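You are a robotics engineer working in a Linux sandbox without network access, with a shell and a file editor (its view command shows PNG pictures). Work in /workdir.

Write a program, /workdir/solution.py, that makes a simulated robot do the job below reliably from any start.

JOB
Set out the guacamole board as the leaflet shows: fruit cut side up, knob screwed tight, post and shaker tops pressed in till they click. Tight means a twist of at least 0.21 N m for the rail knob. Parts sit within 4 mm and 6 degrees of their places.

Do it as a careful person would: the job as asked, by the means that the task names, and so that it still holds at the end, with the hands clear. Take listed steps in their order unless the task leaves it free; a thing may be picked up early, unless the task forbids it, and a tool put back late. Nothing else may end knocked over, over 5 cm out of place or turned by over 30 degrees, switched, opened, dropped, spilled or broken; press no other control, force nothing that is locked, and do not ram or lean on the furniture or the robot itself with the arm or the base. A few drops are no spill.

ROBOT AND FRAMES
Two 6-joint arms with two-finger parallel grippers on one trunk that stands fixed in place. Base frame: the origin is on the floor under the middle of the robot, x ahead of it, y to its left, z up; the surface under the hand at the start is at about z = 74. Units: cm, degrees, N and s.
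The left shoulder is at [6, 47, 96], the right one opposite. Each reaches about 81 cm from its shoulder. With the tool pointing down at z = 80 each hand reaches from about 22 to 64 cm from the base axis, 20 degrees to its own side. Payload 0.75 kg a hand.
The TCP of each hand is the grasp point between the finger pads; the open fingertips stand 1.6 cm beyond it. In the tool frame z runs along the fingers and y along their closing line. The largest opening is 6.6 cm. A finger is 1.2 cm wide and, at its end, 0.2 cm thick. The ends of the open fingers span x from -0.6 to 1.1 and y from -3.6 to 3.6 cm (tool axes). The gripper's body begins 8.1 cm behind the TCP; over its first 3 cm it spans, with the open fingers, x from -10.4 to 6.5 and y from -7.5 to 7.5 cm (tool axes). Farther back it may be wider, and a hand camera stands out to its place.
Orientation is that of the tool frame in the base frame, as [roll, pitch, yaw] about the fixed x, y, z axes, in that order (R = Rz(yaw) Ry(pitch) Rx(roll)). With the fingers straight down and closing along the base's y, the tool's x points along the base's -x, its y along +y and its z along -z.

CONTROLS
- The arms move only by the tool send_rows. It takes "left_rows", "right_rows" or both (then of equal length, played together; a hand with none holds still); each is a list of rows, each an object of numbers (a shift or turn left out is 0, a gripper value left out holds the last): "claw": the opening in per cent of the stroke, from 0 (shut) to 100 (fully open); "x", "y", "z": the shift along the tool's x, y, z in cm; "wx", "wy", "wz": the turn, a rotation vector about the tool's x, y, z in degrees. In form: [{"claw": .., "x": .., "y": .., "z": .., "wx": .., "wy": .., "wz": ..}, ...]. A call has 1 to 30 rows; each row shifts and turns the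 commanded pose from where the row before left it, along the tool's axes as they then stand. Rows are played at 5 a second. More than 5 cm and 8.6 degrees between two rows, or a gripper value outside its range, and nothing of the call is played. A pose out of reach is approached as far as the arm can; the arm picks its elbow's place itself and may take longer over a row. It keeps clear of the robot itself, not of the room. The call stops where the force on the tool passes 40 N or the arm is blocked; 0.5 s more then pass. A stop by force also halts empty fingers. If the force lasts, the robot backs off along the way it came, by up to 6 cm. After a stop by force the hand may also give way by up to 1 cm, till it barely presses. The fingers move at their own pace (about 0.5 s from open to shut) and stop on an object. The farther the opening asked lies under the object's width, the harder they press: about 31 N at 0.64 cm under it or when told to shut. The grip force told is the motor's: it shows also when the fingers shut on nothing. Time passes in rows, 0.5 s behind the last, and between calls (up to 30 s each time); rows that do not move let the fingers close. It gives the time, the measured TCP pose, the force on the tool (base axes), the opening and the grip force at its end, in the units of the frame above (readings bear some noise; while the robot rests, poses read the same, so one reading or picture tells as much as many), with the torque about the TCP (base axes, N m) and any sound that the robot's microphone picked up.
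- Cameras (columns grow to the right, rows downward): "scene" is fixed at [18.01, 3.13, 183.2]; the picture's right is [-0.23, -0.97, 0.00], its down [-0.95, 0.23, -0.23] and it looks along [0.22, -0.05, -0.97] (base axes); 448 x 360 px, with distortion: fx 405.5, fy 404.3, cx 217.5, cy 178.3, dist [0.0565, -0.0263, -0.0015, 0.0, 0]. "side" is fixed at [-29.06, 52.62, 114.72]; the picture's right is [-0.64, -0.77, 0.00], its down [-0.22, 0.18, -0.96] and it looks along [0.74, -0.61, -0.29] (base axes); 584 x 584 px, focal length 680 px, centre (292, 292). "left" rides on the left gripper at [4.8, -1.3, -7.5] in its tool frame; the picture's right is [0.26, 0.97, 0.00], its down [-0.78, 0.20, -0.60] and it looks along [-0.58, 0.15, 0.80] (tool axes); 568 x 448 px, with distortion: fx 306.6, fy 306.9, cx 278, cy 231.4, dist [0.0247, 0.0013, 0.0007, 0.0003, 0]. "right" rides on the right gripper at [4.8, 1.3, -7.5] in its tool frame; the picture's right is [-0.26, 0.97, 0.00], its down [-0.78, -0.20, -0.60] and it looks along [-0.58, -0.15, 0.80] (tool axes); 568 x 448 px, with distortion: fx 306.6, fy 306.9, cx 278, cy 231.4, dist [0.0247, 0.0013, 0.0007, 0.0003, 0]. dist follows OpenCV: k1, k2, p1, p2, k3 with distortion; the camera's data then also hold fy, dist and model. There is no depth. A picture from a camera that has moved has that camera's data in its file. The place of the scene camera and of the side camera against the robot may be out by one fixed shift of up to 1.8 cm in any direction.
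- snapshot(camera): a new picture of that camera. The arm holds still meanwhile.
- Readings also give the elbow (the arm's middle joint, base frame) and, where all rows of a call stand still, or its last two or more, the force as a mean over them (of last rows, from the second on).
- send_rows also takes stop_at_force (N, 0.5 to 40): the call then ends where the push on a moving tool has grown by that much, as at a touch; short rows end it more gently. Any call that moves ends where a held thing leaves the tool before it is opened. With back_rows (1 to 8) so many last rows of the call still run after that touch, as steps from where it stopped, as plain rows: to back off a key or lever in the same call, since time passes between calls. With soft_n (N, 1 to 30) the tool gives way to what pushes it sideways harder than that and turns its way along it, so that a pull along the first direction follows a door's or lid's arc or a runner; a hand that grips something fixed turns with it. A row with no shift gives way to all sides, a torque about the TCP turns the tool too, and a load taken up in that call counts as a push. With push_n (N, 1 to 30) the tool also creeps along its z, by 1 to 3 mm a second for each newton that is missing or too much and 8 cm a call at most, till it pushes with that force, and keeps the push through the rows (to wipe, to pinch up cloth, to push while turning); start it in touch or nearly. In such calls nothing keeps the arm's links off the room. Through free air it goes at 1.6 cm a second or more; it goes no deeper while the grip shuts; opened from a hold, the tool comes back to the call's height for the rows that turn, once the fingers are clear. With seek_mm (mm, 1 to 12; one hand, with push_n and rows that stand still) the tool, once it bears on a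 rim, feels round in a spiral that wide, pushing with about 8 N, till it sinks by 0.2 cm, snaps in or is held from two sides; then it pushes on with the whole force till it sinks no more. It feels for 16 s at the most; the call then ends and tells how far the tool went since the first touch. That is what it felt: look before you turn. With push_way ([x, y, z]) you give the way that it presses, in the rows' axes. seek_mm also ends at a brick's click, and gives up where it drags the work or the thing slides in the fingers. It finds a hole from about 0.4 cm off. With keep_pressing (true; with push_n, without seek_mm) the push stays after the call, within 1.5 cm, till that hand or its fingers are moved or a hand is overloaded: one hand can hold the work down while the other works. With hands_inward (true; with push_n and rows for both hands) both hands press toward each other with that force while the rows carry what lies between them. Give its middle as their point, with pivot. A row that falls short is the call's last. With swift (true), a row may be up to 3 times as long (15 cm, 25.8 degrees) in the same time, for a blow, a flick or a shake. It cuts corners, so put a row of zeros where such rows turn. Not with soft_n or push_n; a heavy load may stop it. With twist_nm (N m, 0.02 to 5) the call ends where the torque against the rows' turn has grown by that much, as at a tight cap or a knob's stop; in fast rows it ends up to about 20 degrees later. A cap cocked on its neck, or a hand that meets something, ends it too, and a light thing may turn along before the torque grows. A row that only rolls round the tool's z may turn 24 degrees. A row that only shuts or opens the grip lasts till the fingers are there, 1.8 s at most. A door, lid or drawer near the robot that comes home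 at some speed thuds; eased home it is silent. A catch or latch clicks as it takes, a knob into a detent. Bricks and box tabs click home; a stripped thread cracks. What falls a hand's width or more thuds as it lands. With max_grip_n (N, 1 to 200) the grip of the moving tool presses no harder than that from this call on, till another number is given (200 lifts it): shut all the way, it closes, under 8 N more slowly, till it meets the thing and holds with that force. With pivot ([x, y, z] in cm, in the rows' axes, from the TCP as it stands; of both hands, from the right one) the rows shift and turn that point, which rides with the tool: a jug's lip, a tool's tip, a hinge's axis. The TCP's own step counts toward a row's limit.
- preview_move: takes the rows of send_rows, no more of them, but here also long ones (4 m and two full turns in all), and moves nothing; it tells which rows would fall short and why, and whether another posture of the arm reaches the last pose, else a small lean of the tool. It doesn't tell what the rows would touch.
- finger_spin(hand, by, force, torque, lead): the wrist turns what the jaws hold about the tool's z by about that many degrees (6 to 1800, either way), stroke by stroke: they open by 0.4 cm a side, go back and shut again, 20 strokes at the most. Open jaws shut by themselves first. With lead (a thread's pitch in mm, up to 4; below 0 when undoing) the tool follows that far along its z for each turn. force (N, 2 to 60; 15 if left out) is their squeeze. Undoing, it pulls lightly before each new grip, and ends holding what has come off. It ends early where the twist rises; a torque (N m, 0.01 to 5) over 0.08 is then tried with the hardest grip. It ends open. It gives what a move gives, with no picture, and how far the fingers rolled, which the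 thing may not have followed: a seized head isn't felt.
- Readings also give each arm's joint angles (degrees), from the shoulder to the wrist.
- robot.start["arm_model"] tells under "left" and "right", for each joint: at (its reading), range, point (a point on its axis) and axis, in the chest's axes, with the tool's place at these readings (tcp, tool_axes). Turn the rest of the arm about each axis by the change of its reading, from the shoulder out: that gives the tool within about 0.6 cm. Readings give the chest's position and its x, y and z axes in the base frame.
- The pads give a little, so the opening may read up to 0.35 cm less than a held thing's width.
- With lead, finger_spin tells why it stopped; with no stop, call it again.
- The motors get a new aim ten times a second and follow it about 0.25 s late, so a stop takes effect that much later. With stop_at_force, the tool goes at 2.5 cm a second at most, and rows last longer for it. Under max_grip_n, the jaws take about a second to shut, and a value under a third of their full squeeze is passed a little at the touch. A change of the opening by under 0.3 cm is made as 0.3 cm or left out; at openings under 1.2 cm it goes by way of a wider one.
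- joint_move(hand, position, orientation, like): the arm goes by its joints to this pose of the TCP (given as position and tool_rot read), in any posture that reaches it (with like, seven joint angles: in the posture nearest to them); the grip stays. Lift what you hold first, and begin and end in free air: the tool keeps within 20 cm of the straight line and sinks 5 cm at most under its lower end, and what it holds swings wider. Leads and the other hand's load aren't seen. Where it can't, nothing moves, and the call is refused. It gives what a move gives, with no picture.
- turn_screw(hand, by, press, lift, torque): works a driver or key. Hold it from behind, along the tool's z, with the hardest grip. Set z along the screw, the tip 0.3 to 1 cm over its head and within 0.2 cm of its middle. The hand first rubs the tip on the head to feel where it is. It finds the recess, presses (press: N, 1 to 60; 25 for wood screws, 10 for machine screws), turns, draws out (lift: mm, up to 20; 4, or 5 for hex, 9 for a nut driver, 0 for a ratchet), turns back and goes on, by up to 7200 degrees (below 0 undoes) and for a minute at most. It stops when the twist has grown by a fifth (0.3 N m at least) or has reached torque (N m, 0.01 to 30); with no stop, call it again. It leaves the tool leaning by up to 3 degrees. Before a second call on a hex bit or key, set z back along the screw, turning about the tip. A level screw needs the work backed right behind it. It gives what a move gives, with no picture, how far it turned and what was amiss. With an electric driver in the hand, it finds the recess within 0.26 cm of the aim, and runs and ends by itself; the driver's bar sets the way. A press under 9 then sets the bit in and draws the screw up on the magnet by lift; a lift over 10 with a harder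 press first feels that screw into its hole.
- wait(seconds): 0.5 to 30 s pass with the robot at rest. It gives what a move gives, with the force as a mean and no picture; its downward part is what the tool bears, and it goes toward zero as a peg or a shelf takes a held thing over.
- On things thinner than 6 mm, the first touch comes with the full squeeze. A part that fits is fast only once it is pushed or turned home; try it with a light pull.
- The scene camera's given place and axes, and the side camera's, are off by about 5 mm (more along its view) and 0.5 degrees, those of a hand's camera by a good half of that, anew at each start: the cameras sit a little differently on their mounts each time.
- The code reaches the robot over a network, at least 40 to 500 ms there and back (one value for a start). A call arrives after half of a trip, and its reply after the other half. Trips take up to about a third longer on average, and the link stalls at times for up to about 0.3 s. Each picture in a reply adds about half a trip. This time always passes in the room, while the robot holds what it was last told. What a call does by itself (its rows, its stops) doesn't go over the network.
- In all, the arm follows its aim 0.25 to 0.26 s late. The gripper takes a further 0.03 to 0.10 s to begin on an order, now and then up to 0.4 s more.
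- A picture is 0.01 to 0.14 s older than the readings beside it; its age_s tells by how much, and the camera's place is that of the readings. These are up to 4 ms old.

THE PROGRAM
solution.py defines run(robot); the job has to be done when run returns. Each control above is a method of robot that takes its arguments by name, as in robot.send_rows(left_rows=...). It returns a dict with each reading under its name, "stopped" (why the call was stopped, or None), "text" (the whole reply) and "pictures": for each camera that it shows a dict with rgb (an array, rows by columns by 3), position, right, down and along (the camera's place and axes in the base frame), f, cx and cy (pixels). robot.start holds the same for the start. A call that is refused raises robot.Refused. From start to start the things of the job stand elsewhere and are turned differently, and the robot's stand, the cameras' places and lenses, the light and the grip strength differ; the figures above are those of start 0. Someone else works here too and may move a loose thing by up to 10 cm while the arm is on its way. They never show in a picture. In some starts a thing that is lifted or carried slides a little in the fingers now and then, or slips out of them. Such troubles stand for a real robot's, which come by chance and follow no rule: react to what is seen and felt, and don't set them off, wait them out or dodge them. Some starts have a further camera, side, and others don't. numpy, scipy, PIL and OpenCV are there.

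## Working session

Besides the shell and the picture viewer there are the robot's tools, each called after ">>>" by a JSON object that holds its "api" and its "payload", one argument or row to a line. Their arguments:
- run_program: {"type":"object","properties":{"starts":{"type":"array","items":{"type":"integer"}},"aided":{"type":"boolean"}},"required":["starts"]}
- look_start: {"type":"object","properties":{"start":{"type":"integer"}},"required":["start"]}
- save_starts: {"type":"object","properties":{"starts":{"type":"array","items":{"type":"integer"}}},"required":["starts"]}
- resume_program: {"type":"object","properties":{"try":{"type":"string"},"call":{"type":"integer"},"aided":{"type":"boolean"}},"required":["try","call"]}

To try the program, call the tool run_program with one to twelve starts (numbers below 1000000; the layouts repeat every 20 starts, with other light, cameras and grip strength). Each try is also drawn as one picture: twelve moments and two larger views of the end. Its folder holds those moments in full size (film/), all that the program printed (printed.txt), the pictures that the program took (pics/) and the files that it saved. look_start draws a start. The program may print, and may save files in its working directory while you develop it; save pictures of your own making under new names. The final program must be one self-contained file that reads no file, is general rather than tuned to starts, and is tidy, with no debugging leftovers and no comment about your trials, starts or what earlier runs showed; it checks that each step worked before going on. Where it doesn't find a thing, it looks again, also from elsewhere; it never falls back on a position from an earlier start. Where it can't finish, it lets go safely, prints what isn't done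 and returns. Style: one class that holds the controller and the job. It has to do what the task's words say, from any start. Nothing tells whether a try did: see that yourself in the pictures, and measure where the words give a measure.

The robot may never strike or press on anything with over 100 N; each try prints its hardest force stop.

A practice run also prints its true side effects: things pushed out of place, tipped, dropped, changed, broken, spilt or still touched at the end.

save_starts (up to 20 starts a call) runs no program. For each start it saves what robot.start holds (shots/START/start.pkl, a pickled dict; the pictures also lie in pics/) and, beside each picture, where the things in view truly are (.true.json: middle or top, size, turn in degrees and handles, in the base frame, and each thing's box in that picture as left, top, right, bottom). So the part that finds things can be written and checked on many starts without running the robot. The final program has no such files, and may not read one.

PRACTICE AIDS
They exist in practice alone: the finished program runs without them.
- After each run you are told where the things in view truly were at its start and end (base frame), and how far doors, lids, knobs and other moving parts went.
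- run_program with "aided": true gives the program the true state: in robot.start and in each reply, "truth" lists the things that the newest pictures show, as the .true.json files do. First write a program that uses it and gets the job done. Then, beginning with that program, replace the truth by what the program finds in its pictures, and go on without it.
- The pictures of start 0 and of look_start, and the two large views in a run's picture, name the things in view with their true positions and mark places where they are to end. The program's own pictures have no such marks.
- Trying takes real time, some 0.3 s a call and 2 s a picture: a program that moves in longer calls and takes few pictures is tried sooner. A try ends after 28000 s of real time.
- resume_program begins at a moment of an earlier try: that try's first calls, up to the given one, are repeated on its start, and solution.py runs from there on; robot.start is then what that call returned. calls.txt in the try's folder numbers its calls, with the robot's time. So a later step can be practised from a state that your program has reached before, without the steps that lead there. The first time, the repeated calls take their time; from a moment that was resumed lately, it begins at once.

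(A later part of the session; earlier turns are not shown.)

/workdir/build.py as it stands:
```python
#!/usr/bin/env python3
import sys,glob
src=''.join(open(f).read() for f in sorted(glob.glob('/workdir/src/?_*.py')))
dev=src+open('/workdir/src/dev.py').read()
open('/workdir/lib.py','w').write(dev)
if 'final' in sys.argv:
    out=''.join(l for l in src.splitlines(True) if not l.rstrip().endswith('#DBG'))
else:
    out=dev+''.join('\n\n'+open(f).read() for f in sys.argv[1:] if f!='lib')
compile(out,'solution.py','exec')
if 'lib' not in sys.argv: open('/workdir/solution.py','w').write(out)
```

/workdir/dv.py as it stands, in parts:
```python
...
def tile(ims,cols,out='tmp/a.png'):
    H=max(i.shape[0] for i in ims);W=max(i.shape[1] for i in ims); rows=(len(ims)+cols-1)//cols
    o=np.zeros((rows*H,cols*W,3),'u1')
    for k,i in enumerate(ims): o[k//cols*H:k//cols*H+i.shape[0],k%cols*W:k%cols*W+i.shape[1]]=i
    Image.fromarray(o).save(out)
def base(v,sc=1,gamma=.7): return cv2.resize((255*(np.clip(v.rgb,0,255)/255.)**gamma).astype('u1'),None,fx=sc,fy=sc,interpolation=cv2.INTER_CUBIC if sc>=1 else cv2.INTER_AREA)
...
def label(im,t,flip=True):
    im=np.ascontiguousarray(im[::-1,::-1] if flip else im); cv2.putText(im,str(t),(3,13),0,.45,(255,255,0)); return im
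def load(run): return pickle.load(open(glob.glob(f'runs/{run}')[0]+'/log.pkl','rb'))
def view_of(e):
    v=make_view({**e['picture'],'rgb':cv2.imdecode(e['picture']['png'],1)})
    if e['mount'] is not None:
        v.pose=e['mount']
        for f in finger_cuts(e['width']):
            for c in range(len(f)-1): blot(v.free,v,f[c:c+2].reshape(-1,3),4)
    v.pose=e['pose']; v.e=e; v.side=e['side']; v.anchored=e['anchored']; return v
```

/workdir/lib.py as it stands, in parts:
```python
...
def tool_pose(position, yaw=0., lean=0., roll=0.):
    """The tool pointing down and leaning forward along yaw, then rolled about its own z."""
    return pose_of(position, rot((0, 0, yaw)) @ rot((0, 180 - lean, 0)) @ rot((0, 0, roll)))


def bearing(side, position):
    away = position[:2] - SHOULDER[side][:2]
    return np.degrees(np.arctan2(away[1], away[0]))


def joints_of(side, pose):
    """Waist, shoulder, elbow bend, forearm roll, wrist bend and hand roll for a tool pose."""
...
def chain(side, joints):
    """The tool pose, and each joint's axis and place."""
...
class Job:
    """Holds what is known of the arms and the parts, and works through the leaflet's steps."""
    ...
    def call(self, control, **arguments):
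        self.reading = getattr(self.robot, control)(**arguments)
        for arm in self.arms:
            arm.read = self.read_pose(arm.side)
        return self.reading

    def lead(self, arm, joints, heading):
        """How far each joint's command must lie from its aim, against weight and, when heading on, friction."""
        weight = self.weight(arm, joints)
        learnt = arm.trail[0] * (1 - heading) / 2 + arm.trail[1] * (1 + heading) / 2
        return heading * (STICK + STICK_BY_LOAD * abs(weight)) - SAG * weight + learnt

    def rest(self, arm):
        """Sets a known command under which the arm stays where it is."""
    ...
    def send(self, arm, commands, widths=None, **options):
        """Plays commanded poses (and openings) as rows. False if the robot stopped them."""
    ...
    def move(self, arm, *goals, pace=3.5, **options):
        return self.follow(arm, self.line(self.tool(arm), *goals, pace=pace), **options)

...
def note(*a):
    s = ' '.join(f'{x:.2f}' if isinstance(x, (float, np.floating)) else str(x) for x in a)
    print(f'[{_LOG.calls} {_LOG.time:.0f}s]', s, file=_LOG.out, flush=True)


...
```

```bash
cd /workdir && cat runs/008*/out.txt
```

```text
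[3 4s] wait [0.02 0.03 0.02 0.   0.   0.  ] [0.1 0.  0.  0.  0.1 0.  0. ] [-2.6 -2.4  0.5]
[4 6s] wait [ 0.03  0.05  0.03  0.06 -0.08 -0.  ] [ 0.1  0.1  0.  -0.1  0.1  0.   0. ] [-2.4 -1.9  0.2]
[5 7s] wait [ 0.04  0.04  0.03  0.06 -0.08  0.1 ] [ 0.1  0.1  0.  -0.1  0.1  0.   0. ] [-2.6 -2.   1.3]
[6 8s] wait [ 0.05  0.05  0.04  0.06 -0.08  0.1 ] [ 0.1  0.1  0.  -0.2  0.1  0.   0. ] [-1.2 -1.2  1.1]
[7 9s] wait [ 0.06  0.07  0.05  0.12 -0.16  0.1 ] [ 0.1  0.1  0.  -0.2  0.1  0.   0. ] [-0.7 -1.5  0.5]
[8 10s] zero [ 0.07  0.08  0.06  0.12 -0.16  0.1 ] [ 0.1  0.1  0.  -0.2  0.1  0.   0. ] [-2.5 -1.4  0.7]
[9 11s] zero [ 0.07  0.09  0.06  0.12 -0.16  0.1 ] [ 0.1  0.1  0.  -0.2  0.1  0.   0. ] [-2.4 -0.2  0.6]
[10 12s] zero [ 0.07  0.11  0.08  0.12 -0.16  0.1 ] [ 0.1  0.1  0.  -0.3  0.1  0.   0. ] [-1.3 -1.6 -0.1]
[11 13s] zero [ 0.07  0.12  0.08  0.12 -0.16  0.1 ] [ 0.1  0.1  0.  -0.3  0.1  0.   0. ] [-0.7 -1.6  0.2]
[12 13s] zero [ 0.08  0.13  0.08  0.12 -0.16  0.1 ] [ 0.1  0.1  0.  -0.3  0.1  0.  -0.1] [-2.  -1.   0.9]
[13 14s] zero [ 0.08  0.14  0.09  0.12 -0.16  0.1 ] [ 0.1  0.2  0.  -0.3  0.1  0.  -0.1] [-1.4 -1.1 -0.2]
[14 15s] zero [ 0.09  0.15  0.09  0.19 -0.24  0.1 ] [ 0.1  0.2  0.  -0.3  0.1  0.  -0.1] [-1.8 -1.4  0.5]
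[15 16s] zero [ 0.09  0.16  0.09  0.19 -0.24  0.1 ] [ 0.1  0.2  0.  -0.3  0.1  0.  -0.1] [-1.1 -0.9  0.3]
[16 17s] zero [ 0.11  0.19  0.07  0.19 -0.24  0.1 ] [ 0.1  0.2  0.  -0.4  0.1 -0.1 -0.1] [-1.9 -0.5  0.6]
[17 18s] zero [ 0.11  0.19  0.07  0.19 -0.24  0.1 ] [ 0.1  0.2  0.  -0.4  0.1 -0.1 -0.1] [-0.9 -2.   0.3]
[18 19s] wait [ 0.12  0.2   0.07  0.19 -0.24  0.1 ] [ 0.1  0.2  0.  -0.4  0.1 -0.1 -0.1] [-1.2 -1.   0.3]
[19 20s] wait [ 0.12  0.21  0.07  0.19 -0.24  0.1 ] [ 0.1  0.2  0.  -0.4  0.1 -0.1 -0.1] [-0.9 -0.8  0.8]
[20 21s] wait [ 0.12  0.22  0.07  0.19 -0.24  0.2 ] [ 0.1  0.2  0.  -0.4  0.1 -0.1 -0.1] [-0.4 -0.5  0.5]
[21 23s] zero6 [ 0.13  0.23  0.07  0.19 -0.24  0.2 ] [ 0.1  0.2  0.  -0.4  0.1 -0.1 -0.1] [-1.8 -0.3  0.5]
[22 25s] zero6 [ 0.13  0.24  0.07  0.19 -0.24  0.2 ] [ 0.1  0.3  0.  -0.5  0.1 -0.1 -0.1] [-0.3 -0.9  1. ]
[23 27s] zero6 [ 0.12  0.24  0.09  0.19 -0.24  0.2 ] [ 0.1  0.3  0.  -0.5  0.1 -0.1 -0.1] [-1.  -1.   0.3]
[24 29s] zero6 [ 0.13  0.25  0.08  0.19 -0.24  0.2 ] [ 0.1  0.3  0.  -0.5  0.1 -0.1 -0.1] [-1.1  0.2  0.4]
[25 31s] zero6 [ 0.13  0.26  0.08  0.19 -0.24  0.2 ] [ 0.2  0.3  0.  -0.5  0.1 -0.1 -0.1] [-0.8 -1.2  1. ]
[26 31s] tiny [ 0.13  0.26  0.08  0.19 -0.24  0.2 ] [ 0.2  0.3  0.  -0.5  0.1 -0.1 -0.1] [-1.3 -1.3  0. ]
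[27 32s] tiny [ 0.14  0.27  0.08  0.19 -0.24  0.2 ] [ 0.2  0.3  0.  -0.5  0.1 -0.1 -0.1] [-0.1 -0.1  0.8]
[28 33s] tiny [ 0.14  0.28  0.08  0.25 -0.31  0.2 ] [ 0.2  0.3  0.  -0.6  0.1 -0.1 -0.1] [-1.6 -0.2  0. ]
[29 34s] tiny [ 0.14  0.28  0.08  0.25 -0.31  0.3 ] [ 0.2  0.3  0.  -0.6  0.1 -0.1 -0.1] [-0.8 -1.6 -1. ]
[30 35s] tiny [ 0.13  0.29  0.08  0.25 -0.31  0.3 ] [ 0.2  0.3  0.  -0.6  0.1 -0.1 -0.1] [-0.5 -2.1  0.4]
[31 36s] tiny [ 0.15  0.3   0.05  0.18 -0.37  0.26] [ 0.2  0.3  0.  -0.6  0.1 -0.1 -0.1] [-1.2 -1.5  0.8]
[32 37s] tiny [ 0.15  0.31  0.04  0.18 -0.37  0.26] [ 0.2  0.4  0.  -0.6  0.1 -0.1 -0.1] [-0.6 -0.9  1.1]
[33 38s] tiny [ 0.15  0.31  0.04  0.18 -0.37  0.26] [ 0.2  0.4  0.  -0.6  0.1 -0.1 -0.1] [ 0.  -2.   0.6]
[34 38s] tiny [ 0.1   0.38  0.07  0.18 -0.37  0.46] [ 0.3  0.4  0.  -0.6  0.  -0.1 -0.1] [ 0.2 -0.3  0.6]
[35 39s] tiny [ 0.09  0.38  0.06  0.18 -0.37  0.46] [ 0.3  0.4  0.  -0.6  0.  -0.1 -0.1] [ 0.2 -0.2  0.4]
[36 40s] wait [ 0.09  0.39  0.06  0.18 -0.37  0.46] [ 0.3  0.4  0.  -0.6  0.  -0.1 -0.1] [-0.6  0.3  0.7]
[37 42s] wait [ 0.08  0.4   0.05  0.18 -0.37  0.46] [ 0.3  0.4  0.  -0.6  0.  -0.1 -0.1] [-1.4 -0.7 -0.2]
[38 43s] wait [ 0.08  0.4   0.04  0.18 -0.37  0.46] [ 0.3  0.4  0.  -0.6  0.  -0.2 -0.1] [-0.6  0.5  0.4]
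[39 44s] tiny6 [ 0.03  0.48  0.04  0.11 -0.43  0.41] [ 0.5  0.4  0.  -0.6 -0.1 -0.1  0.1] [ 0.1 -0.1 -0.3]
[40 46s] tiny6 [-0.01  0.46  0.02  0.05 -0.35  0.41] [ 0.5  0.4  0.  -0.6 -0.1  0.   0.1] [-1.4 -1.6 -0.1]
[41 48s] tiny6 [-0.01  0.48  0.02  0.05 -0.35  0.41] [ 0.5  0.4  0.  -0.6 -0.1  0.   0.1] [-0.1 -0.9  0.7]
[42 50s] tiny6 [-0.04  0.58 -0.02  0.05 -0.35  0.41] [ 0.6  0.4  0.  -0.6 -0.2 -0.1  0.3] [ 0.5 -1.2  1.3]
[43 52s] tiny6 [-0.06  0.6  -0.03  0.05 -0.35  0.41] [ 0.6  0.5  0.  -0.6 -0.3 -0.1  0.3] [ 0.9  0.  -0.4]
[44 54s] tiny6 [-0.07  0.6  -0.04  0.05 -0.35  0.41] [ 0.7  0.5  0.  -0.6 -0.3 -0.1  0.3] [-0.6 -1.1 -0.2]
[45 55s] tiny+0 [-0.07  0.62 -0.03  0.05 -0.35  0.41] [ 0.7  0.5  0.  -0.6 -0.3 -0.1  0.3] [-0.7 -0.7  0.4]
[46 57s] tiny+0 [-0.07  0.63 -0.03  0.05 -0.35  0.41] [ 0.7  0.5  0.  -0.7 -0.3 -0.1  0.4] [-0.1 -0.9  1. ]
[47 58s] tiny+0 [-0.08  0.64 -0.03  0.05 -0.35  0.51] [ 0.7  0.5  0.  -0.7 -0.3 -0.1  0.4] [-0.8 -1.3  0. ]
[48 60s] tiny+0 [-0.09  0.65 -0.03  0.05 -0.35  0.51] [ 0.7  0.5  0.  -0.7 -0.3 -0.1  0.4] [-1.4 -1.4  0.2]
[49 61s] tiny+0 [-0.09  0.68 -0.02  0.11 -0.43  0.51] [ 0.7  0.5  0.  -0.7 -0.3 -0.1  0.4] [ 0.7  0.9 -0.1]
[50 62s] tiny+0 [-0.13  0.7  -0.02  0.11 -0.43  0.51] [ 0.8  0.5  0.  -0.7 -0.4 -0.1  0.5] [0.9 0.  0.9]
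[51 63s] other [-0.14  0.71 -0.02  0.11 -0.43  0.51] [ 0.8  0.5  0.  -0.7 -0.4 -0.1  0.5] [ 0.9  1.1 -0.6]
[52 64s] other [-0.14  0.71 -0.02  0.05 -0.35  0.51] [ 0.8  0.5  0.  -0.6 -0.4 -0.1  0.5] [0.8 0.5 0. ]
[53 65s] other [-0.15  0.71 -0.02  0.05 -0.35  0.51] [ 0.8  0.5  0.  -0.7 -0.4 -0.1  0.5] [-0.4 -1.4  0.1]
[54 66s] other [-0.15  0.72 -0.03  0.05 -0.35  0.51] [ 0.8  0.5  0.  -0.7 -0.4 -0.1  0.5] [ 0.3 -0.2 -0.1]
[54 66s] real 53.81 cpu 0.44
```

```bash
cd /workdir && cat > exp.py <<'E'
def _main(robot):
    j=Job(robot); a=j.right; j.rest(a)
    p=np.array([50,-12,92.]); g=tool_pose(p,bearing('right',p),25); j.move(a,g)
    q0=joints_of('right',a.read); c0=q0+j.lead(a,q0,np.zeros(6)); c=np.zeros(6)
    J0=np.array(j.reading['right_joint angles'])
    def go(tag,step,n):
        nonlocal c
        j.send(a,[chain('right',c0+c+step*(k+1)/n)[0] for k in range(n)]); c=c+step
        note(tag,c-(joints_of('right',a.read)-q0),np.array(j.reading['right_joint angles'])-J0,np.array(j.reading['right_torque']))
    E=np.eye(6)
    go('0',0*E[0],1)
    for k in range(10): go('w5',.15*E[4],1)
    for k in range(10): go('sh',.2*E[1],1)
    for k in range(8): go('sh/4',.2*E[1],4)
    for k in range(8): go('sh/12',.2*E[1],12)
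    for k in range(10): go('waist',.1*E[0],1)
    for k in range(10): go('roll',.2*E[5],1)
E
./build.py exp.py
```

```text
(no output)
```

>>> {"api": "run_program", "payload": {
  "starts": [0],
  "aided": true
}}

```text
start 0: the program ran to its end; ended at 75 s after 59 calls; force stops 0; side effects: none; picture: runs/009_start0/film.png
truly, at the start (base frame, cm): guacamole board middle [49.4, -8.3, 75.2], turned -92.0 degrees; cup rail middle [30.2, -8.5, 74.6], turned -90.0 degrees; onion cup middle [54.7, -35.2, 77.1], turned -90.0 degrees; tomato cup middle [45.8, 17.9, 77.1], turned -90.0 degrees; cilantro cup middle [38.2, 18.0, 77.1], turned -90.0 degrees; chili cup middle [57.0, -44.7, 77.1], turned -139.0 degrees; stone mortar middle [56.2, 31.0, 77.3], turned -145.0 degrees; stone pestle middle [47.2, -47.2, 78.0], turned -90.0 degrees; halved avocado middle [39.1, 27.9, 75.9], turned 90.0 degrees; halved lime middle [37.8, -33.3, 75.8], turned 3.0 degrees; halved avocado middle [31.7, 28.0, 75.9], turned 90.0 degrees; halved lime middle [33.8, -44.6, 75.8], turned -90.0 degrees; salt pot middle [48.6, -33.4, 76.6], turned 65.0 degrees; pepper pot middle [49.3, -40.2, 76.6], turned 6.0 degrees; rail post middle [62.0, 14.9, 76.9], turned 73.0 degrees; rail knob middle [29.6, 19.8, 76.3], turned -124.0 degrees
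truly, at the end (base frame, cm): guacamole board middle [49.4, -8.3, 75.2], turned -92.0 degrees; cup rail middle [30.2, -8.5, 74.6], turned -90.0 degrees; onion cup middle [54.7, -35.2, 77.1], turned -90.0 degrees; tomato cup middle [45.8, 17.9, 77.1], turned -90.0 degrees; cilantro cup middle [38.2, 18.0, 77.1], turned -90.0 degrees; chili cup middle [57.0, -44.7, 77.1], turned -139.0 degrees; stone mortar middle [56.2, 31.0, 77.3], turned -145.0 degrees; stone pestle middle [47.2, -47.2, 78.0], turned -90.0 degrees; halved avocado middle [39.1, 27.9, 75.9], turned 90.0 degrees; halved lime middle [37.8, -33.3, 75.8], turned 3.0 degrees; halved avocado middle [31.7, 28.0, 75.9], turned 90.0 degrees; halved lime middle [33.8, -44.6, 75.8], turned -90.0 degrees; salt pot middle [48.6, -33.4, 76.6], turned 65.0 degrees; pepper pot middle [49.3, -40.2, 76.6], turned 6.0 degrees; rail post middle [62.0, 14.9, 76.9], turned 73.0 degrees; rail knob middle [29.6, 19.8, 76.3], turned -124.0 degrees
```

```bash
cd /workdir && cat runs/009*/out.txt
```

```text
[3 4s] 0 [ 0.02 -0.    0.03 -0.15 -0.53  0.12] [ 0.   0.   0.  -0.1  0.   0.5  0. ] [-0.03 -0.03  0.02]
[4 5s] w5 [ 0.02  0.03 -0.01 -0.15  0.13  0.12] [ 0.   0.   0.  -0.1  0.   0.   0. ] [ 0.    0.03 -0.04]
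[5 6s] w5 [-0.03  0.01  0.05 -0.12 -0.15  0.06] [ 0.   0.   0.  -0.1  0.1  0.4  0. ] [ 0.01 -0.04  0.  ]
[6 7s] w5 [-0.03  0.02  0.07 -0.12 -0.04  0.06] [ 0.  -0.1  0.  -0.1  0.1  0.4  0. ] [-0.01  0.   -0.01]
[7 8s] w5 [-0.02  0.01  0.1  -0.13  0.09  0.07] [ 0.  -0.1  0.  -0.1  0.1  0.4  0. ] [-0.02  0.04  0.01]
[8 8s] w5 [-0.02  0.06 -0.01 -0.2   0.3   0.02] [ 0.  -0.1  0.  -0.1  0.2  0.5  0. ] [ 0.03 -0.02  0.02]
[9 9s] w5 [ 0.01  0.08 -0.03 -0.23  0.35  0.08] [ 0.  -0.1  0.  -0.1  0.2  0.6  0. ] [ 0.   -0.01 -0.04]
[10 10s] w5 [ 0.01  0.09  0.04 -0.06 -0.37  0.14] [ 0.  -0.1  0.  -0.1  0.   1.3  0. ] [ 0.05 -0.03  0.05]
[11 11s] w5 [ 0.02  0.13 -0.02 -0.07 -0.21  0.16] [ 0.  -0.1  0.  -0.1  0.   1.4  0. ] [0.03 0.03 0.  ]
[12 12s] w5 [ 0.02  0.14 -0.01 -0.07 -0.08  0.16] [ 0.  -0.1  0.  -0.1  0.   1.4  0. ] [0.01 0.02 0.02]
[13 13s] w5 [ 0.02  0.12  0.05 -0.07  0.04  0.15] [ 0.  -0.1  0.  -0.1  0.   1.3  0. ] [-0.02  0.04 -0.02]
[14 14s] sh [ 0.03  0.37 -0.08 -0.15  0.2   0.13] [ 0.  -0.1  0.  -0.1  0.1  1.3  0. ] [-0.02  0.05  0.01]
[15 14s] sh [ 0.04  0.5  -0.    0.    0.11  0.21] [ 0.  -0.1  0.  -0.1 -0.1  1.4  0. ] [ 0.03 -0.04 -0.02]
[16 15s] sh [ 0.04  0.68  0.02 -0.    0.1   0.22] [ 0.  -0.1  0.  -0.1 -0.1  1.3  0. ] [-0.01  0.02 -0.02]
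[17 16s] sh [-0.01  0.88  0.    0.08  0.12  0.03] [ 0.  -0.1  0.  -0.1 -0.1  1.4  0. ] [-0.03 -0.03  0.01]
[18 17s] sh [ 0.03  1.07 -0.02 -0.08  0.15  0.17] [ 0.  -0.1  0.  -0.1 -0.1  1.4  0. ] [-0.02 -0.01  0.01]
[19 18s] sh [ 0.04  1.04 -0.02  0.14 -0.02  0.13] [ 0.   0.1  0.  -0.1 -0.2  1.5  0. ] [0.   0.   0.03]
[20 19s] sh [ 0.04  1.12 -0.01  0.14 -0.01  0.13] [ 0.   0.3  0.  -0.1 -0.2  1.5  0. ] [-0.01  0.02  0.05]
[21 20s] sh [ 0.02  1.21 -0.01  0.15  0.3   0.1 ] [ 0.   0.3  0.   0.  -0.2  1.1  0. ] [-0.01 -0.01  0.02]
[22 20s] sh [-0.    0.86  0.01 -0.01 -0.17  0.  ] [0.  0.9 0.  0.  0.  1.6 0. ] [-0.06 -0.02 -0.02]
[23 21s] sh [ 0.03  0.98  0.04 -0.16  0.18  0.13] [ 0.   0.9  0.  -0.1  0.   1.2  0. ] [-0.04  0.07  0.  ]
[24 23s] sh/4 [ 0.02  0.6   0.04  0.07 -0.25  0.06] [ 0.   1.5  0.  -0.1 -0.1  1.7  0. ] [ 0.01  0.02 -0.01]
[25 24s] sh/4 [ 0.01  0.87 -0.02  0.07  0.06  0.05] [ 0.   1.5  0.  -0.1 -0.1  1.4  0. ] [-0.02  0.04 -0.01]
[26 26s] sh/4 [ 0.01  1.01  0.07 -0.15 -0.18  0.11] [ 0.   1.6  0.  -0.1  0.1  1.6  0. ] [-0.03 -0.01  0.02]
[27 27s] sh/4 [ 0.04  1.03  0.07  0.   -0.3   0.22] [ 0.   1.7  0.  -0.1 -0.1  1.7  0. ] [0.01 0.   0.02]
[28 29s] sh/4 [ 0.04  0.98  0.12  0.   -0.3   0.22] [ 0.   1.9  0.  -0.1 -0.1  1.7  0. ] [0.02 0.01 0.04]
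[29 30s] sh/4 [ 0.03  1.06  0.01  0.01 -0.06  0.21] [ 0.   2.1  0.  -0.1 -0.1  1.5  0. ] [0.04 0.01 0.03]
[30 32s] sh/4 [ 0.03  1.04  0.21 -0.07 -0.25  0.17] [ 0.   2.3  0.  -0.2  0.   1.6  0. ] [-0.02  0.04  0.01]
[31 33s] sh/4 [-0.01  0.99  0.12  0.08 -0.51  0.04] [ 0.   2.6  0.  -0.2 -0.1  2.   0. ] [ 0.    0.   -0.05]
[32 36s] sh/12 [ 0.04  1.08  0.26  0.05 -0.24  0.09] [ 0.   2.6  0.  -0.2 -0.1  1.7  0. ] [-0.05  0.    0.  ]
[33 39s] sh/12 [ 0.03  1.15  0.17  0.24 -0.51  0.15] [ 0.   2.8  0.  -0.2 -0.3  2.   0. ] [ 0.06 -0.06  0.03]
[34 42s] sh/12 [ 0.04  1.21  0.12  0.01 -0.43  0.21] [ 0.   3.   0.  -0.3 -0.1  2.   0. ] [-0.02 -0.09 -0.01]
[35 45s] sh/12 [ 0.04  1.38  0.09  0.01 -0.37  0.21] [ 0.   3.   0.  -0.2 -0.1  1.9  0. ] [-0.03  0.05  0.  ]
[36 48s] sh/12 [-0.02  1.33  0.15  0.26 -0.98  0.09] [ 0.   3.2  0.  -0.2 -0.3  2.4  0. ] [-0.02  0.04 -0.01]
[37 51s] sh/12 [ 0.02  1.27  0.11  0.02 -0.88  0.2 ] [ 0.   3.5  0.  -0.2 -0.1  2.3  0. ] [-0.02  0.03  0.01]
[38 54s] sh/12 [ 0.01  1.43 -0.1   0.02 -0.44  0.18] [ 0.   3.5  0.   0.  -0.1  1.9  0. ] [-0.04  0.04  0.01]
[39 57s] sh/12 [ 0.01  1.61 -0.15 -0.06 -1.26  0.14] [ 0.   3.5  0.   0.1 -0.1  2.7  0. ] [ 0.03 -0.05 -0.02]
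[40 58s] waist [ 0.09  1.61 -0.14  0.08 -1.28  0.03] [ 0.   3.5  0.   0.1 -0.1  2.7  0. ] [0.03 0.   0.02]
[41 59s] waist [ 0.21  1.6  -0.1   0.07 -1.29  0.06] [ 0.   3.6  0.   0.1 -0.2  2.7  0. ] [ 0.01 -0.02  0.04]
[42 60s] waist [ 0.23  1.55 -0.08  0.1  -1.27 -0.04] [ 0.1  3.6  0.   0.1 -0.2  2.7  0.2] [ 0.01 -0.02  0.04]
[43 61s] waist [ 0.24  1.53 -0.05  0.14 -0.88 -0.15] [ 0.2  3.6  0.   0.  -0.2  2.2  0.3] [-0.04  0.01  0.  ]
[44 62s] waist [ 0.32  1.56 -0.13  0.15 -0.72 -0.18] [ 0.2  3.6  0.   0.1 -0.2  2.2  0.3] [-0.02  0.04 -0.04]
[45 63s] waist [ 0.35  1.49 -0.11  0.19 -0.59 -0.27] [ 0.2  3.6  0.   0.1 -0.2  2.   0.3] [0.   0.04 0.02]
[46 64s] waist [ 0.24  1.53 -0.19  0.19 -0.54 -0.28] [ 0.4  3.7  0.   0.1 -0.2  2.   0.3] [-0.03  0.03  0.02]
[47 64s] waist [ 0.3   1.55 -0.24 -0.06 -0.61 -0.15] [0.5 3.7 0.  0.1 0.  2.1 0.2] [0.02 0.   0.01]
[48 65s] waist [ 0.32  1.53 -0.2  -0.07 -0.72 -0.13] [0.6 3.7 0.  0.1 0.  2.2 0.2] [ 0.02 -0.01  0.02]
[49 66s] waist [ 0.33  1.51 -0.19 -0.08 -0.72 -0.11] [0.7 3.7 0.  0.1 0.  2.2 0.2] [-0.04 -0.02  0.03]
[50 67s] roll [ 0.3   1.52 -0.2  -0.06 -0.71  0.05] [0.7 3.7 0.  0.1 0.  2.2 0.2] [ 0.01 -0.04  0.  ]
[51 68s] roll [ 0.29  1.5  -0.19 -0.06 -0.71  0.24] [0.7 3.7 0.  0.1 0.  2.2 0.2] [ 0.02 -0.05  0.  ]
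[52 69s] roll [ 0.27  1.44 -0.09 -0.05 -1.16  0.41] [0.7 3.7 0.  0.  0.  2.6 0.2] [-0.01 -0.03  0.05]
[53 70s] roll [ 0.26  1.43 -0.06 -0.05 -1.17  0.6 ] [0.7 3.7 0.  0.  0.  2.6 0.2] [ 0.   -0.01  0.04]
[54 70s] roll [ 0.18  1.43 -0.07  0.16 -0.86  0.21] [ 0.8  3.7  0.   0.  -0.2  2.3  0.9] [ 0.   -0.04  0.  ]
[55 71s] roll [ 0.17  1.42 -0.05  0.17 -0.87  0.4 ] [ 0.8  3.7  0.   0.  -0.2  2.3  0.9] [-0.03 -0.01 -0.03]
[56 72s] roll [ 0.16  1.41 -0.03  0.16 -1.18  0.03] [ 0.8  3.7  0.   0.  -0.2  2.6  1.4] [ 0.01 -0.05 -0.02]
[57 73s] roll [ 0.14  1.43 -0.06  0.17 -1.17  0.2 ] [ 0.9  3.7  0.   0.  -0.3  2.7  1.5] [0.05 0.02 0.06]
[58 74s] roll [ 0.13  1.39  0.01  0.08 -1.19  0.07] [ 0.9  3.8  0.   0.  -0.1  2.7  1.8] [-0.01 -0.03  0.04]
[59 75s] roll [ 0.12  1.37  0.03  0.08 -1.2   0.26] [ 0.9  3.8  0.  -0.1 -0.1  2.7  1.8] [-0.02 -0.03  0.05]
[59 75s] real 78.98 cpu 0.54
```

```bash
cd /workdir && sed -n '3,5p;33p' runs/009*/calls.txt | cut -c1-300; cat > exp.py <<'E'
def _main(robot):
    j=Job(robot); a=j.right; j.rest(a)
    p=np.array([50,-12,95.]); g=tool_pose(p,bearing('right',p),25); j.move(a,g); j.rest(a)
    r0=a.read.copy(); J0=np.array(j.reading['right_joint angles'])
    def show(tag): note(tag,j.reading['right_position'],j.reading['right_tool_rot'],(np.array(j.reading['right_joint angles'])-J0)[[0,1,3,4,5,6]])
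    def go(n,m=1,**row):
        for k in range(n): j.call('send_rows',right_rows=[row]*m); show(str(row))
    go(2); note(j.reading['text'])
    go(6,wy=.001); go(14,wy=.1); go(8,z=.1); go(6,z=.4); go(10,wz=.2); go(3,30,z=.004); go(3,30,wy=-.004);go(3,30,wy=-.014)
E
./build.py exp.py
```

```text
3 4.0 s send_rows
4 4.9 s send_rows
5 5.8 s send_rows
33 39.1 s send_rows
```

>>> {"api": "run_program", "payload": {
  "starts": [0],
  "aided": true
}}

```text
start 0: the program ran to its end; ended at 104 s after 58 calls; force stops 0; side effects: none; picture: runs/010_start0/film.png
truly, at the start (base frame, cm): guacamole board middle [49.4, -8.3, 75.2], turned -92.0 degrees; cup rail middle [30.2, -8.5, 74.6], turned -90.0 degrees; onion cup middle [54.7, -35.2, 77.1], turned -90.0 degrees; tomato cup middle [45.8, 17.9, 77.1], turned -90.0 degrees; cilantro cup middle [38.2, 18.0, 77.1], turned -90.0 degrees; chili cup middle [57.0, -44.7, 77.1], turned -139.0 degrees; stone mortar middle [56.2, 31.0, 77.3], turned -145.0 degrees; stone pestle middle [47.2, -47.2, 78.0], turned -90.0 degrees; halved avocado middle [39.1, 27.9, 75.9], turned 90.0 degrees; halved lime middle [37.8, -33.3, 75.8], turned 3.0 degrees; halved avocado middle [31.7, 28.0, 75.9], turned 90.0 degrees; halved lime middle [33.8, -44.6, 75.8], turned -90.0 degrees; salt pot middle [48.6, -33.4, 76.6], turned 65.0 degrees; pepper pot middle [49.3, -40.2, 76.6], turned 6.0 degrees; rail post middle [62.0, 14.9, 76.9], turned 73.0 degrees; rail knob middle [29.6, 19.8, 76.3], turned -124.0 degrees
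truly, at the end (base frame, cm): guacamole board middle [49.4, -8.3, 75.2], turned -92.0 degrees; cup rail middle [30.2, -8.5, 74.6], turned -90.0 degrees; onion cup middle [54.7, -35.2, 77.1], turned -90.0 degrees; tomato cup middle [45.8, 17.9, 77.1], turned -90.0 degrees; cilantro cup middle [38.2, 18.0, 77.1], turned -90.0 degrees; chili cup middle [57.0, -44.7, 77.1], turned -139.0 degrees; stone mortar middle [56.2, 31.0, 77.3], turned -145.0 degrees; stone pestle middle [47.2, -47.2, 78.0], turned -90.0 degrees; halved avocado middle [39.1, 27.9, 75.9], turned 90.0 degrees; halved lime middle [37.8, -33.3, 75.8], turned 3.0 degrees; halved avocado middle [31.7, 28.0, 75.9], turned 90.0 degrees; halved lime middle [33.8, -44.6, 75.8], turned -90.0 degrees; salt pot middle [48.6, -33.4, 76.6], turned 65.0 degrees; pepper pot middle [49.3, -40.2, 76.6], turned 6.0 degrees; rail post middle [62.0, 14.9, 76.9], turned 73.0 degrees; rail knob middle [29.6, 19.8, 76.3], turned -124.0 degrees
```

```bash
cd /workdir && cat runs/010*/out.txt | cut -c1-900
```

```text
[4 5s] {} [50.22, -11.96, 95.33] [-179.6, 25.2, -141.1] [0. 0. 0. 0. 0. 0.]
[5 6s] {} [50.22, -11.96, 95.34] [-179.6, 25.2, -141.1] [0. 0. 0. 0. 0. 0.]
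[5 6s] time: 5.8
left_position: [27.97, 7.45, 104.88]
left_tool_rot: [178.9, -0.6, 179.8]
left_contact_force: [-0.6, -0.8, 0.8]
left_mean force: [0.14, -0.43, -0.15]
left_torque: [0.0, 0.01, -0.01]
left_width: 6.59
left_grip_force: 0.2
left_joint angles: [60.9, 19.9, 0.0, 65.0, 0.1, 96.4, 60.7]
left_elbow: [13.69, 33.21, 122.19]
right_position: [50.22, -11.96, 95.34]
right_tool_rot: [-179.6, 25.2, -141.1]
right_contact_force: [1.2, 0.4, 0.0]
right_mean force: [1.4, 0.67, -0.64]
right_torque: [-0.01, 0.01, 0.01]
right_width: 6.59
right_grip_force: 0.0
right_joint angles: [38.5, 26.5, 0.0, 76.6, -0.3, 51.8, -0.2]
right_elbow: [20.58, -35.41, 120.21]
right joints allow a turn about the tool's z of: [170.0, -170.0]
chest position: [0.02, 0.01, 96.0]
chest axes: [[1.0, 0.0, 0.0], [0.0, 1.0, 0.0], [0.0, 0.0, 1.0]]
[6 7s] {'wy': 0.001} [50.22, -11.95, 95.35] [-179.6, 25.2, -141.1] [0. 0. 0. 0. 0. 0.]
[7 8s] {'wy': 0.001} [50.22, -11.95, 95.36] [-179.6, 25.2, -141.1] [0. 0. 0. 0. 0. 0.]
[8 8s] {'wy': 0.001} [50.22, -11.95, 95.37] [-179.6, 25.2, -141.1] [ 0.  -0.1  0.   0.   0.   0. ]
[9 9s] {'wy': 0.001} [50.22, -11.95, 95.38] [-179.6, 25.2, -141.1] [ 0.  -0.1  0.   0.   0.   0. ]
[10 10s] {'wy': 0.001} [50.21, -11.96, 95.4] [-179.6, 25.2, -141.1] [ 0.  -0.1  0.   0.   0.   0. ]
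[11 11s] {'wy': 0.001} [50.21, -11.96, 95.41] [-179.6, 25.2, -141.1] [ 0.  -0.1  0.   0.   0.   0. ]
[12 12s] {'wy': 0.1} [50.21, -11.96, 95.42] [-179.6, 25.3, -141.1] [ 0.  -0.1  0.   0.   0.   0. ]
[13 13s] {'wy': 0.1} [50.21, -11.96, 95.43] [-179.6, 25.3, -141.1] [ 0.  -0.1  0.   0.   0.   0. ]
[14 14s] {'wy': 0.1} [50.21, -11.96, 95.43] [-179.6, 25.3, -141.1] [ 0.  -0.1  0.   0.   0.   0. ]
[15 14s] {'wy': 0.1} [49.98, -11.93, 95.37] [179.9, 24.7, -141.4] [ 0.  -0.1  0.   0.5  0.6  0. ]
[16 15s] {'wy': 0.1} [49.95, -11.95, 95.37] [179.8, 24.6, -141.5] [ 0.  -0.1  0.   0.5  0.7  0. ]
[17 16s] {'wy': 0.1} [49.97, -11.94, 95.39] [179.8, 24.6, -141.5] [ 0.  -0.1 -0.1  0.5  0.7  0. ]
[18 17s] {'wy': 0.1} [49.98, -11.96, 95.45] [179.8, 24.6, -141.5] [ 0.  -0.1 -0.2  0.5  0.9  0. ]
[19 18s] {'wy': 0.1} [49.99, -11.95, 95.47] [179.8, 24.6, -141.5] [ 0.  -0.1 -0.2  0.5  0.9  0. ]
[20 19s] {'wy': 0.1} [50.0, -11.95, 95.49] [179.8, 24.7, -141.5] [ 0.  -0.1 -0.3  0.5  0.9  0. ]
[21 20s] {'wy': 0.1} [49.99, -11.96, 95.58] [179.8, 24.5, -141.5] [ 0.  -0.1 -0.5  0.6  1.3 -0.1]
[22 20s] {'wy': 0.1} [49.99, -11.94, 95.6] [179.8, 24.5, -141.5] [ 0.  -0.1 -0.6  0.6  1.3 -0.1]
[23 21s] {'wy': 0.1} [49.98, -11.96, 95.81] [179.8, 24.3, -141.5] [ 0.  -0.1 -1.   0.6  2.  -0.1]
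[24 22s] {'wy': 0.1} [50.0, -11.93, 95.92] [179.9, 24.3, -141.4] [ 0.  -0.1 -1.3  0.5  2.2 -0.1]
[25 23s] {'wy': 0.1} [50.02, -11.93, 95.93] [179.9, 24.4, -141.4] [ 0.  -0.1 -1.3  0.5  2.2 -0.1]
[26 24s] {'z': 0.1} [50.07, -11.92, 95.82] [179.9, 24.3, -141.4] [ 0.   0.1 -1.4  0.5  2.2 -0.1]
[27 25s] {'z': 0.1} [50.08, -11.91, 95.83] [179.9, 24.3, -141.4] [ 0.   0.1 -1.5  0.5  2.2 -0.1]
[28 26s] {'z': 0.1} [50.16, -11.85, 95.86] [179.9, 24.6, -141.4] [ 0.   0.1 -1.5  0.5  1.9 -0.1]
[29 26s] {'z': 0.1} [50.16, -11.87, 95.78] [179.9, 24.5, -141.4] [ 0.   0.2 -1.5  0.5  1.9 -0.1]
[30 27s] {'z': 0.1} [50.21, -11.86, 95.54] [179.9, 24.3, -141.4] [ 0.   0.5 -1.5  0.5  1.8 -0.1]
[31 28s] {'z': 0.1} [50.24, -11.8, 95.49] [179.9, 24.4, -141.4] [ 0.   0.6 -1.5  0.5  1.7 -0.1]
[32 29s] {'z': 0.1} [50.26, -11.8, 95.42] [179.9, 24.3, -141.4] [ 0.   0.7 -1.5  0.5  1.7 -0.1]
[33 30s] {'z': 0.1} [50.27, -11.79, 95.42] [179.9, 24.3, -141.4] [ 0.   0.7 -1.6  0.5  1.7 -0.1]
[34 31s] {'z': 0.4} [50.32, -11.74, 94.9] [179.9, 24.0, -141.4] [-0.1  1.3 -1.7  0.5  1.5 -0.1]
[35 32s] {'z': 0.4} [50.47, -11.62, 94.49] [179.9, 24.0, -141.4] [-0.1  1.9 -1.9  0.5  1.1 -0.1]
[36 32s] {'z': 0.4} [50.61, -11.53, 94.18] [179.9, 24.0, -141.4] [-0.1  2.4 -2.   0.5  0.8 -0.1]
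[37 33s] {'z': 0.4} [50.75, -11.43, 93.84] [179.9, 24.1, -141.5] [-0.1  2.8 -2.1  0.5  0.3 -0.1]
[38 34s] {'z': 0.4} [50.87, -11.34, 93.47] [179.9, 24.1, -141.5] [-0.1  3.4 -2.3  0.5  0.  -0.1]
[39 35s] {'z': 0.4} [51.0, -11.24, 93.06] [179.9, 24.0, -141.5] [-0.1  3.9 -2.4  0.5 -0.3 -0.1]
[40 36s] {'wz': 0.2} [51.01, -11.23, 93.08] [179.9, 24.1, -141.5] [-0.1  3.9 -2.5  0.5 -0.3 -0.1]
[41 37s] {'wz': 0.2} [51.08, -11.23, 93.1] [179.9, 24.1, -141.7] [-0.1  3.9 -2.5  0.4 -0.3  0.2]
[42 38s] {'wz': 0.2} [51.09, -11.23, 93.06] [179.9, 24.1, -141.7] [-0.1  4.  -2.6  0.4 -0.3  0.2]
[43 38s] {'wz': 0.2} [51.13, -11.24, 93.11] [179.9, 24.2, -142.0] [-0.1  4.  -2.7  0.2 -0.4  0.6]
[44 39s] {'wz': 0.2} [51.18, -11.19, 93.03] [179.9, 24.2, -142.1] [-0.1  4.2 -2.8  0.2 -0.4  0.7]
[45 40s] {'wz': 0.2} [51.22, -11.21, 93.04] [179.8, 24.2, -142.4] [-0.1  4.2 -2.9  0.  -0.4  1.1]
[46 41s] {'wz': 0.2} [51.26, -11.15, 93.08] [179.7, 24.3, -142.7] [-0.1  4.2 -2.9  0.2 -0.5  1.2]
[47 42s] {'wz': 0.2} [51.24, -11.14, 93.08] [179.6, 24.3, -142.7] [-0.1  4.2 -2.9  0.2 -0.5  1.3]
[48 43s] {'wz': 0.2} [51.25, -11.13, 93.08] [179.6, 24.3, -142.7] [-0.1  4.3 -2.9  0.2 -0.5  1.3]
[49 44s] {'wz': 0.2} [51.19, -11.11, 93.05] [179.2, 24.2, -143.3] [-0.1  4.3 -3.   0.4 -0.4  1.6]
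[50 50s] {'z': 0.004} [51.26, -11.07, 93.08] [179.3, 24.4, -143.4] [-0.1  4.3 -3.   0.3 -0.5  1.8]
[51 57s] {'z': 0.004} [51.28, -11.06, 93.07] [179.3, 24.4, -143.4] [-0.1  4.4 -3.1  0.3 -0.5  1.8]
[52 64s] {'z': 0.004} [51.29, -11.04, 93.06] [179.3, 24.4, -143.4] [-0.1  4.4 -3.1  0.3 -0.6  1.8]
[53 70s] {'wy': -0.004} [51.3, -11.04, 93.04] [179.3, 24.4, -143.4] [-0.1  4.4 -3.1  0.3 -0.6  1.9]
[54 77s] {'wy': -0.004} [51.31, -11.03, 93.03] [179.3, 24.4, -143.4] [-0.1  4.4 -3.1  0.3 -0.6  1.9]
[55 84s] {'wy': -0.004} [51.31, -11.06, 93.0] [179.3, 24.4, -143.4] [ 0.   4.5 -3.1  0.3 -0.6  1.9]
[56 90s] {'wy': -0.014} [51.32, -11.05, 92.95] [179.3, 24.5, -143.4] [ 0.   4.5 -3.   0.3 -0.8  1.9]
[57 97s] {'wy': -0.014} [51.35, -11.01, 92.66] [179.2, 24.9, -143.5] [ 0.   4.5 -2.3  0.2 -1.9  1.9]
[58 104s] {'wy': -0.014} [51.27, -11.06, 92.64] [179.2, 24.8, -143.5] [-0.1  4.4 -2.2  0.3 -1.8  1.9]
[58 104s] real 67.84 cpu 0.56
```

```bash
cd /workdir
cat > tmp/t.py <<'E'
from dv import *
L=load('006_start2'); V=[view_of(e) for e in L['views']]
ims=[label(base(v,.6),f'{k} {v.side}') for k,v in enumerate(V) if k%13<7 and k<26]
ims.append(label(base(V[-1],.75),'scene',False))
tile(ims,4)
E
PYTHONPATH=. python tmp/t.py
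```

```text
Traceback (most recent call last):
  File "/workdir/tmp/t.py", line 1, in <module>
    from dv import *
  File "/workdir/dv.py", line 2, in <module>
    from lib import *
  File "/workdir/lib.py", line 10, in <module>
    import cv2
ModuleNotFoundError: No module named 'cv2'
```

View /workdir/tmp/a.png

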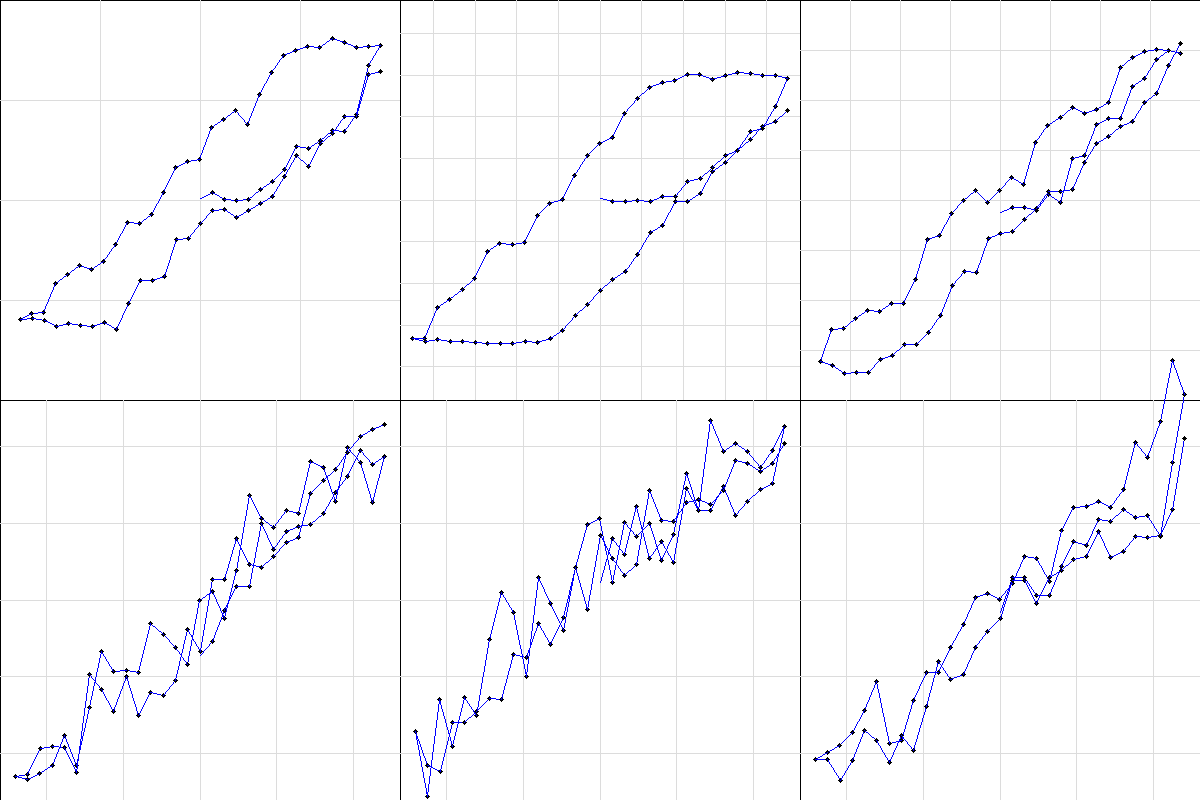

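```bash
cd /workdir && cat > py <<'E'
#!/bin/sh
cd /workdir; PYTHONPATH=/workdir:$PYTHONPATH exec python "$@"
E
chmod +x py; ./py tmp/t.py
```

```text
(no output)
```

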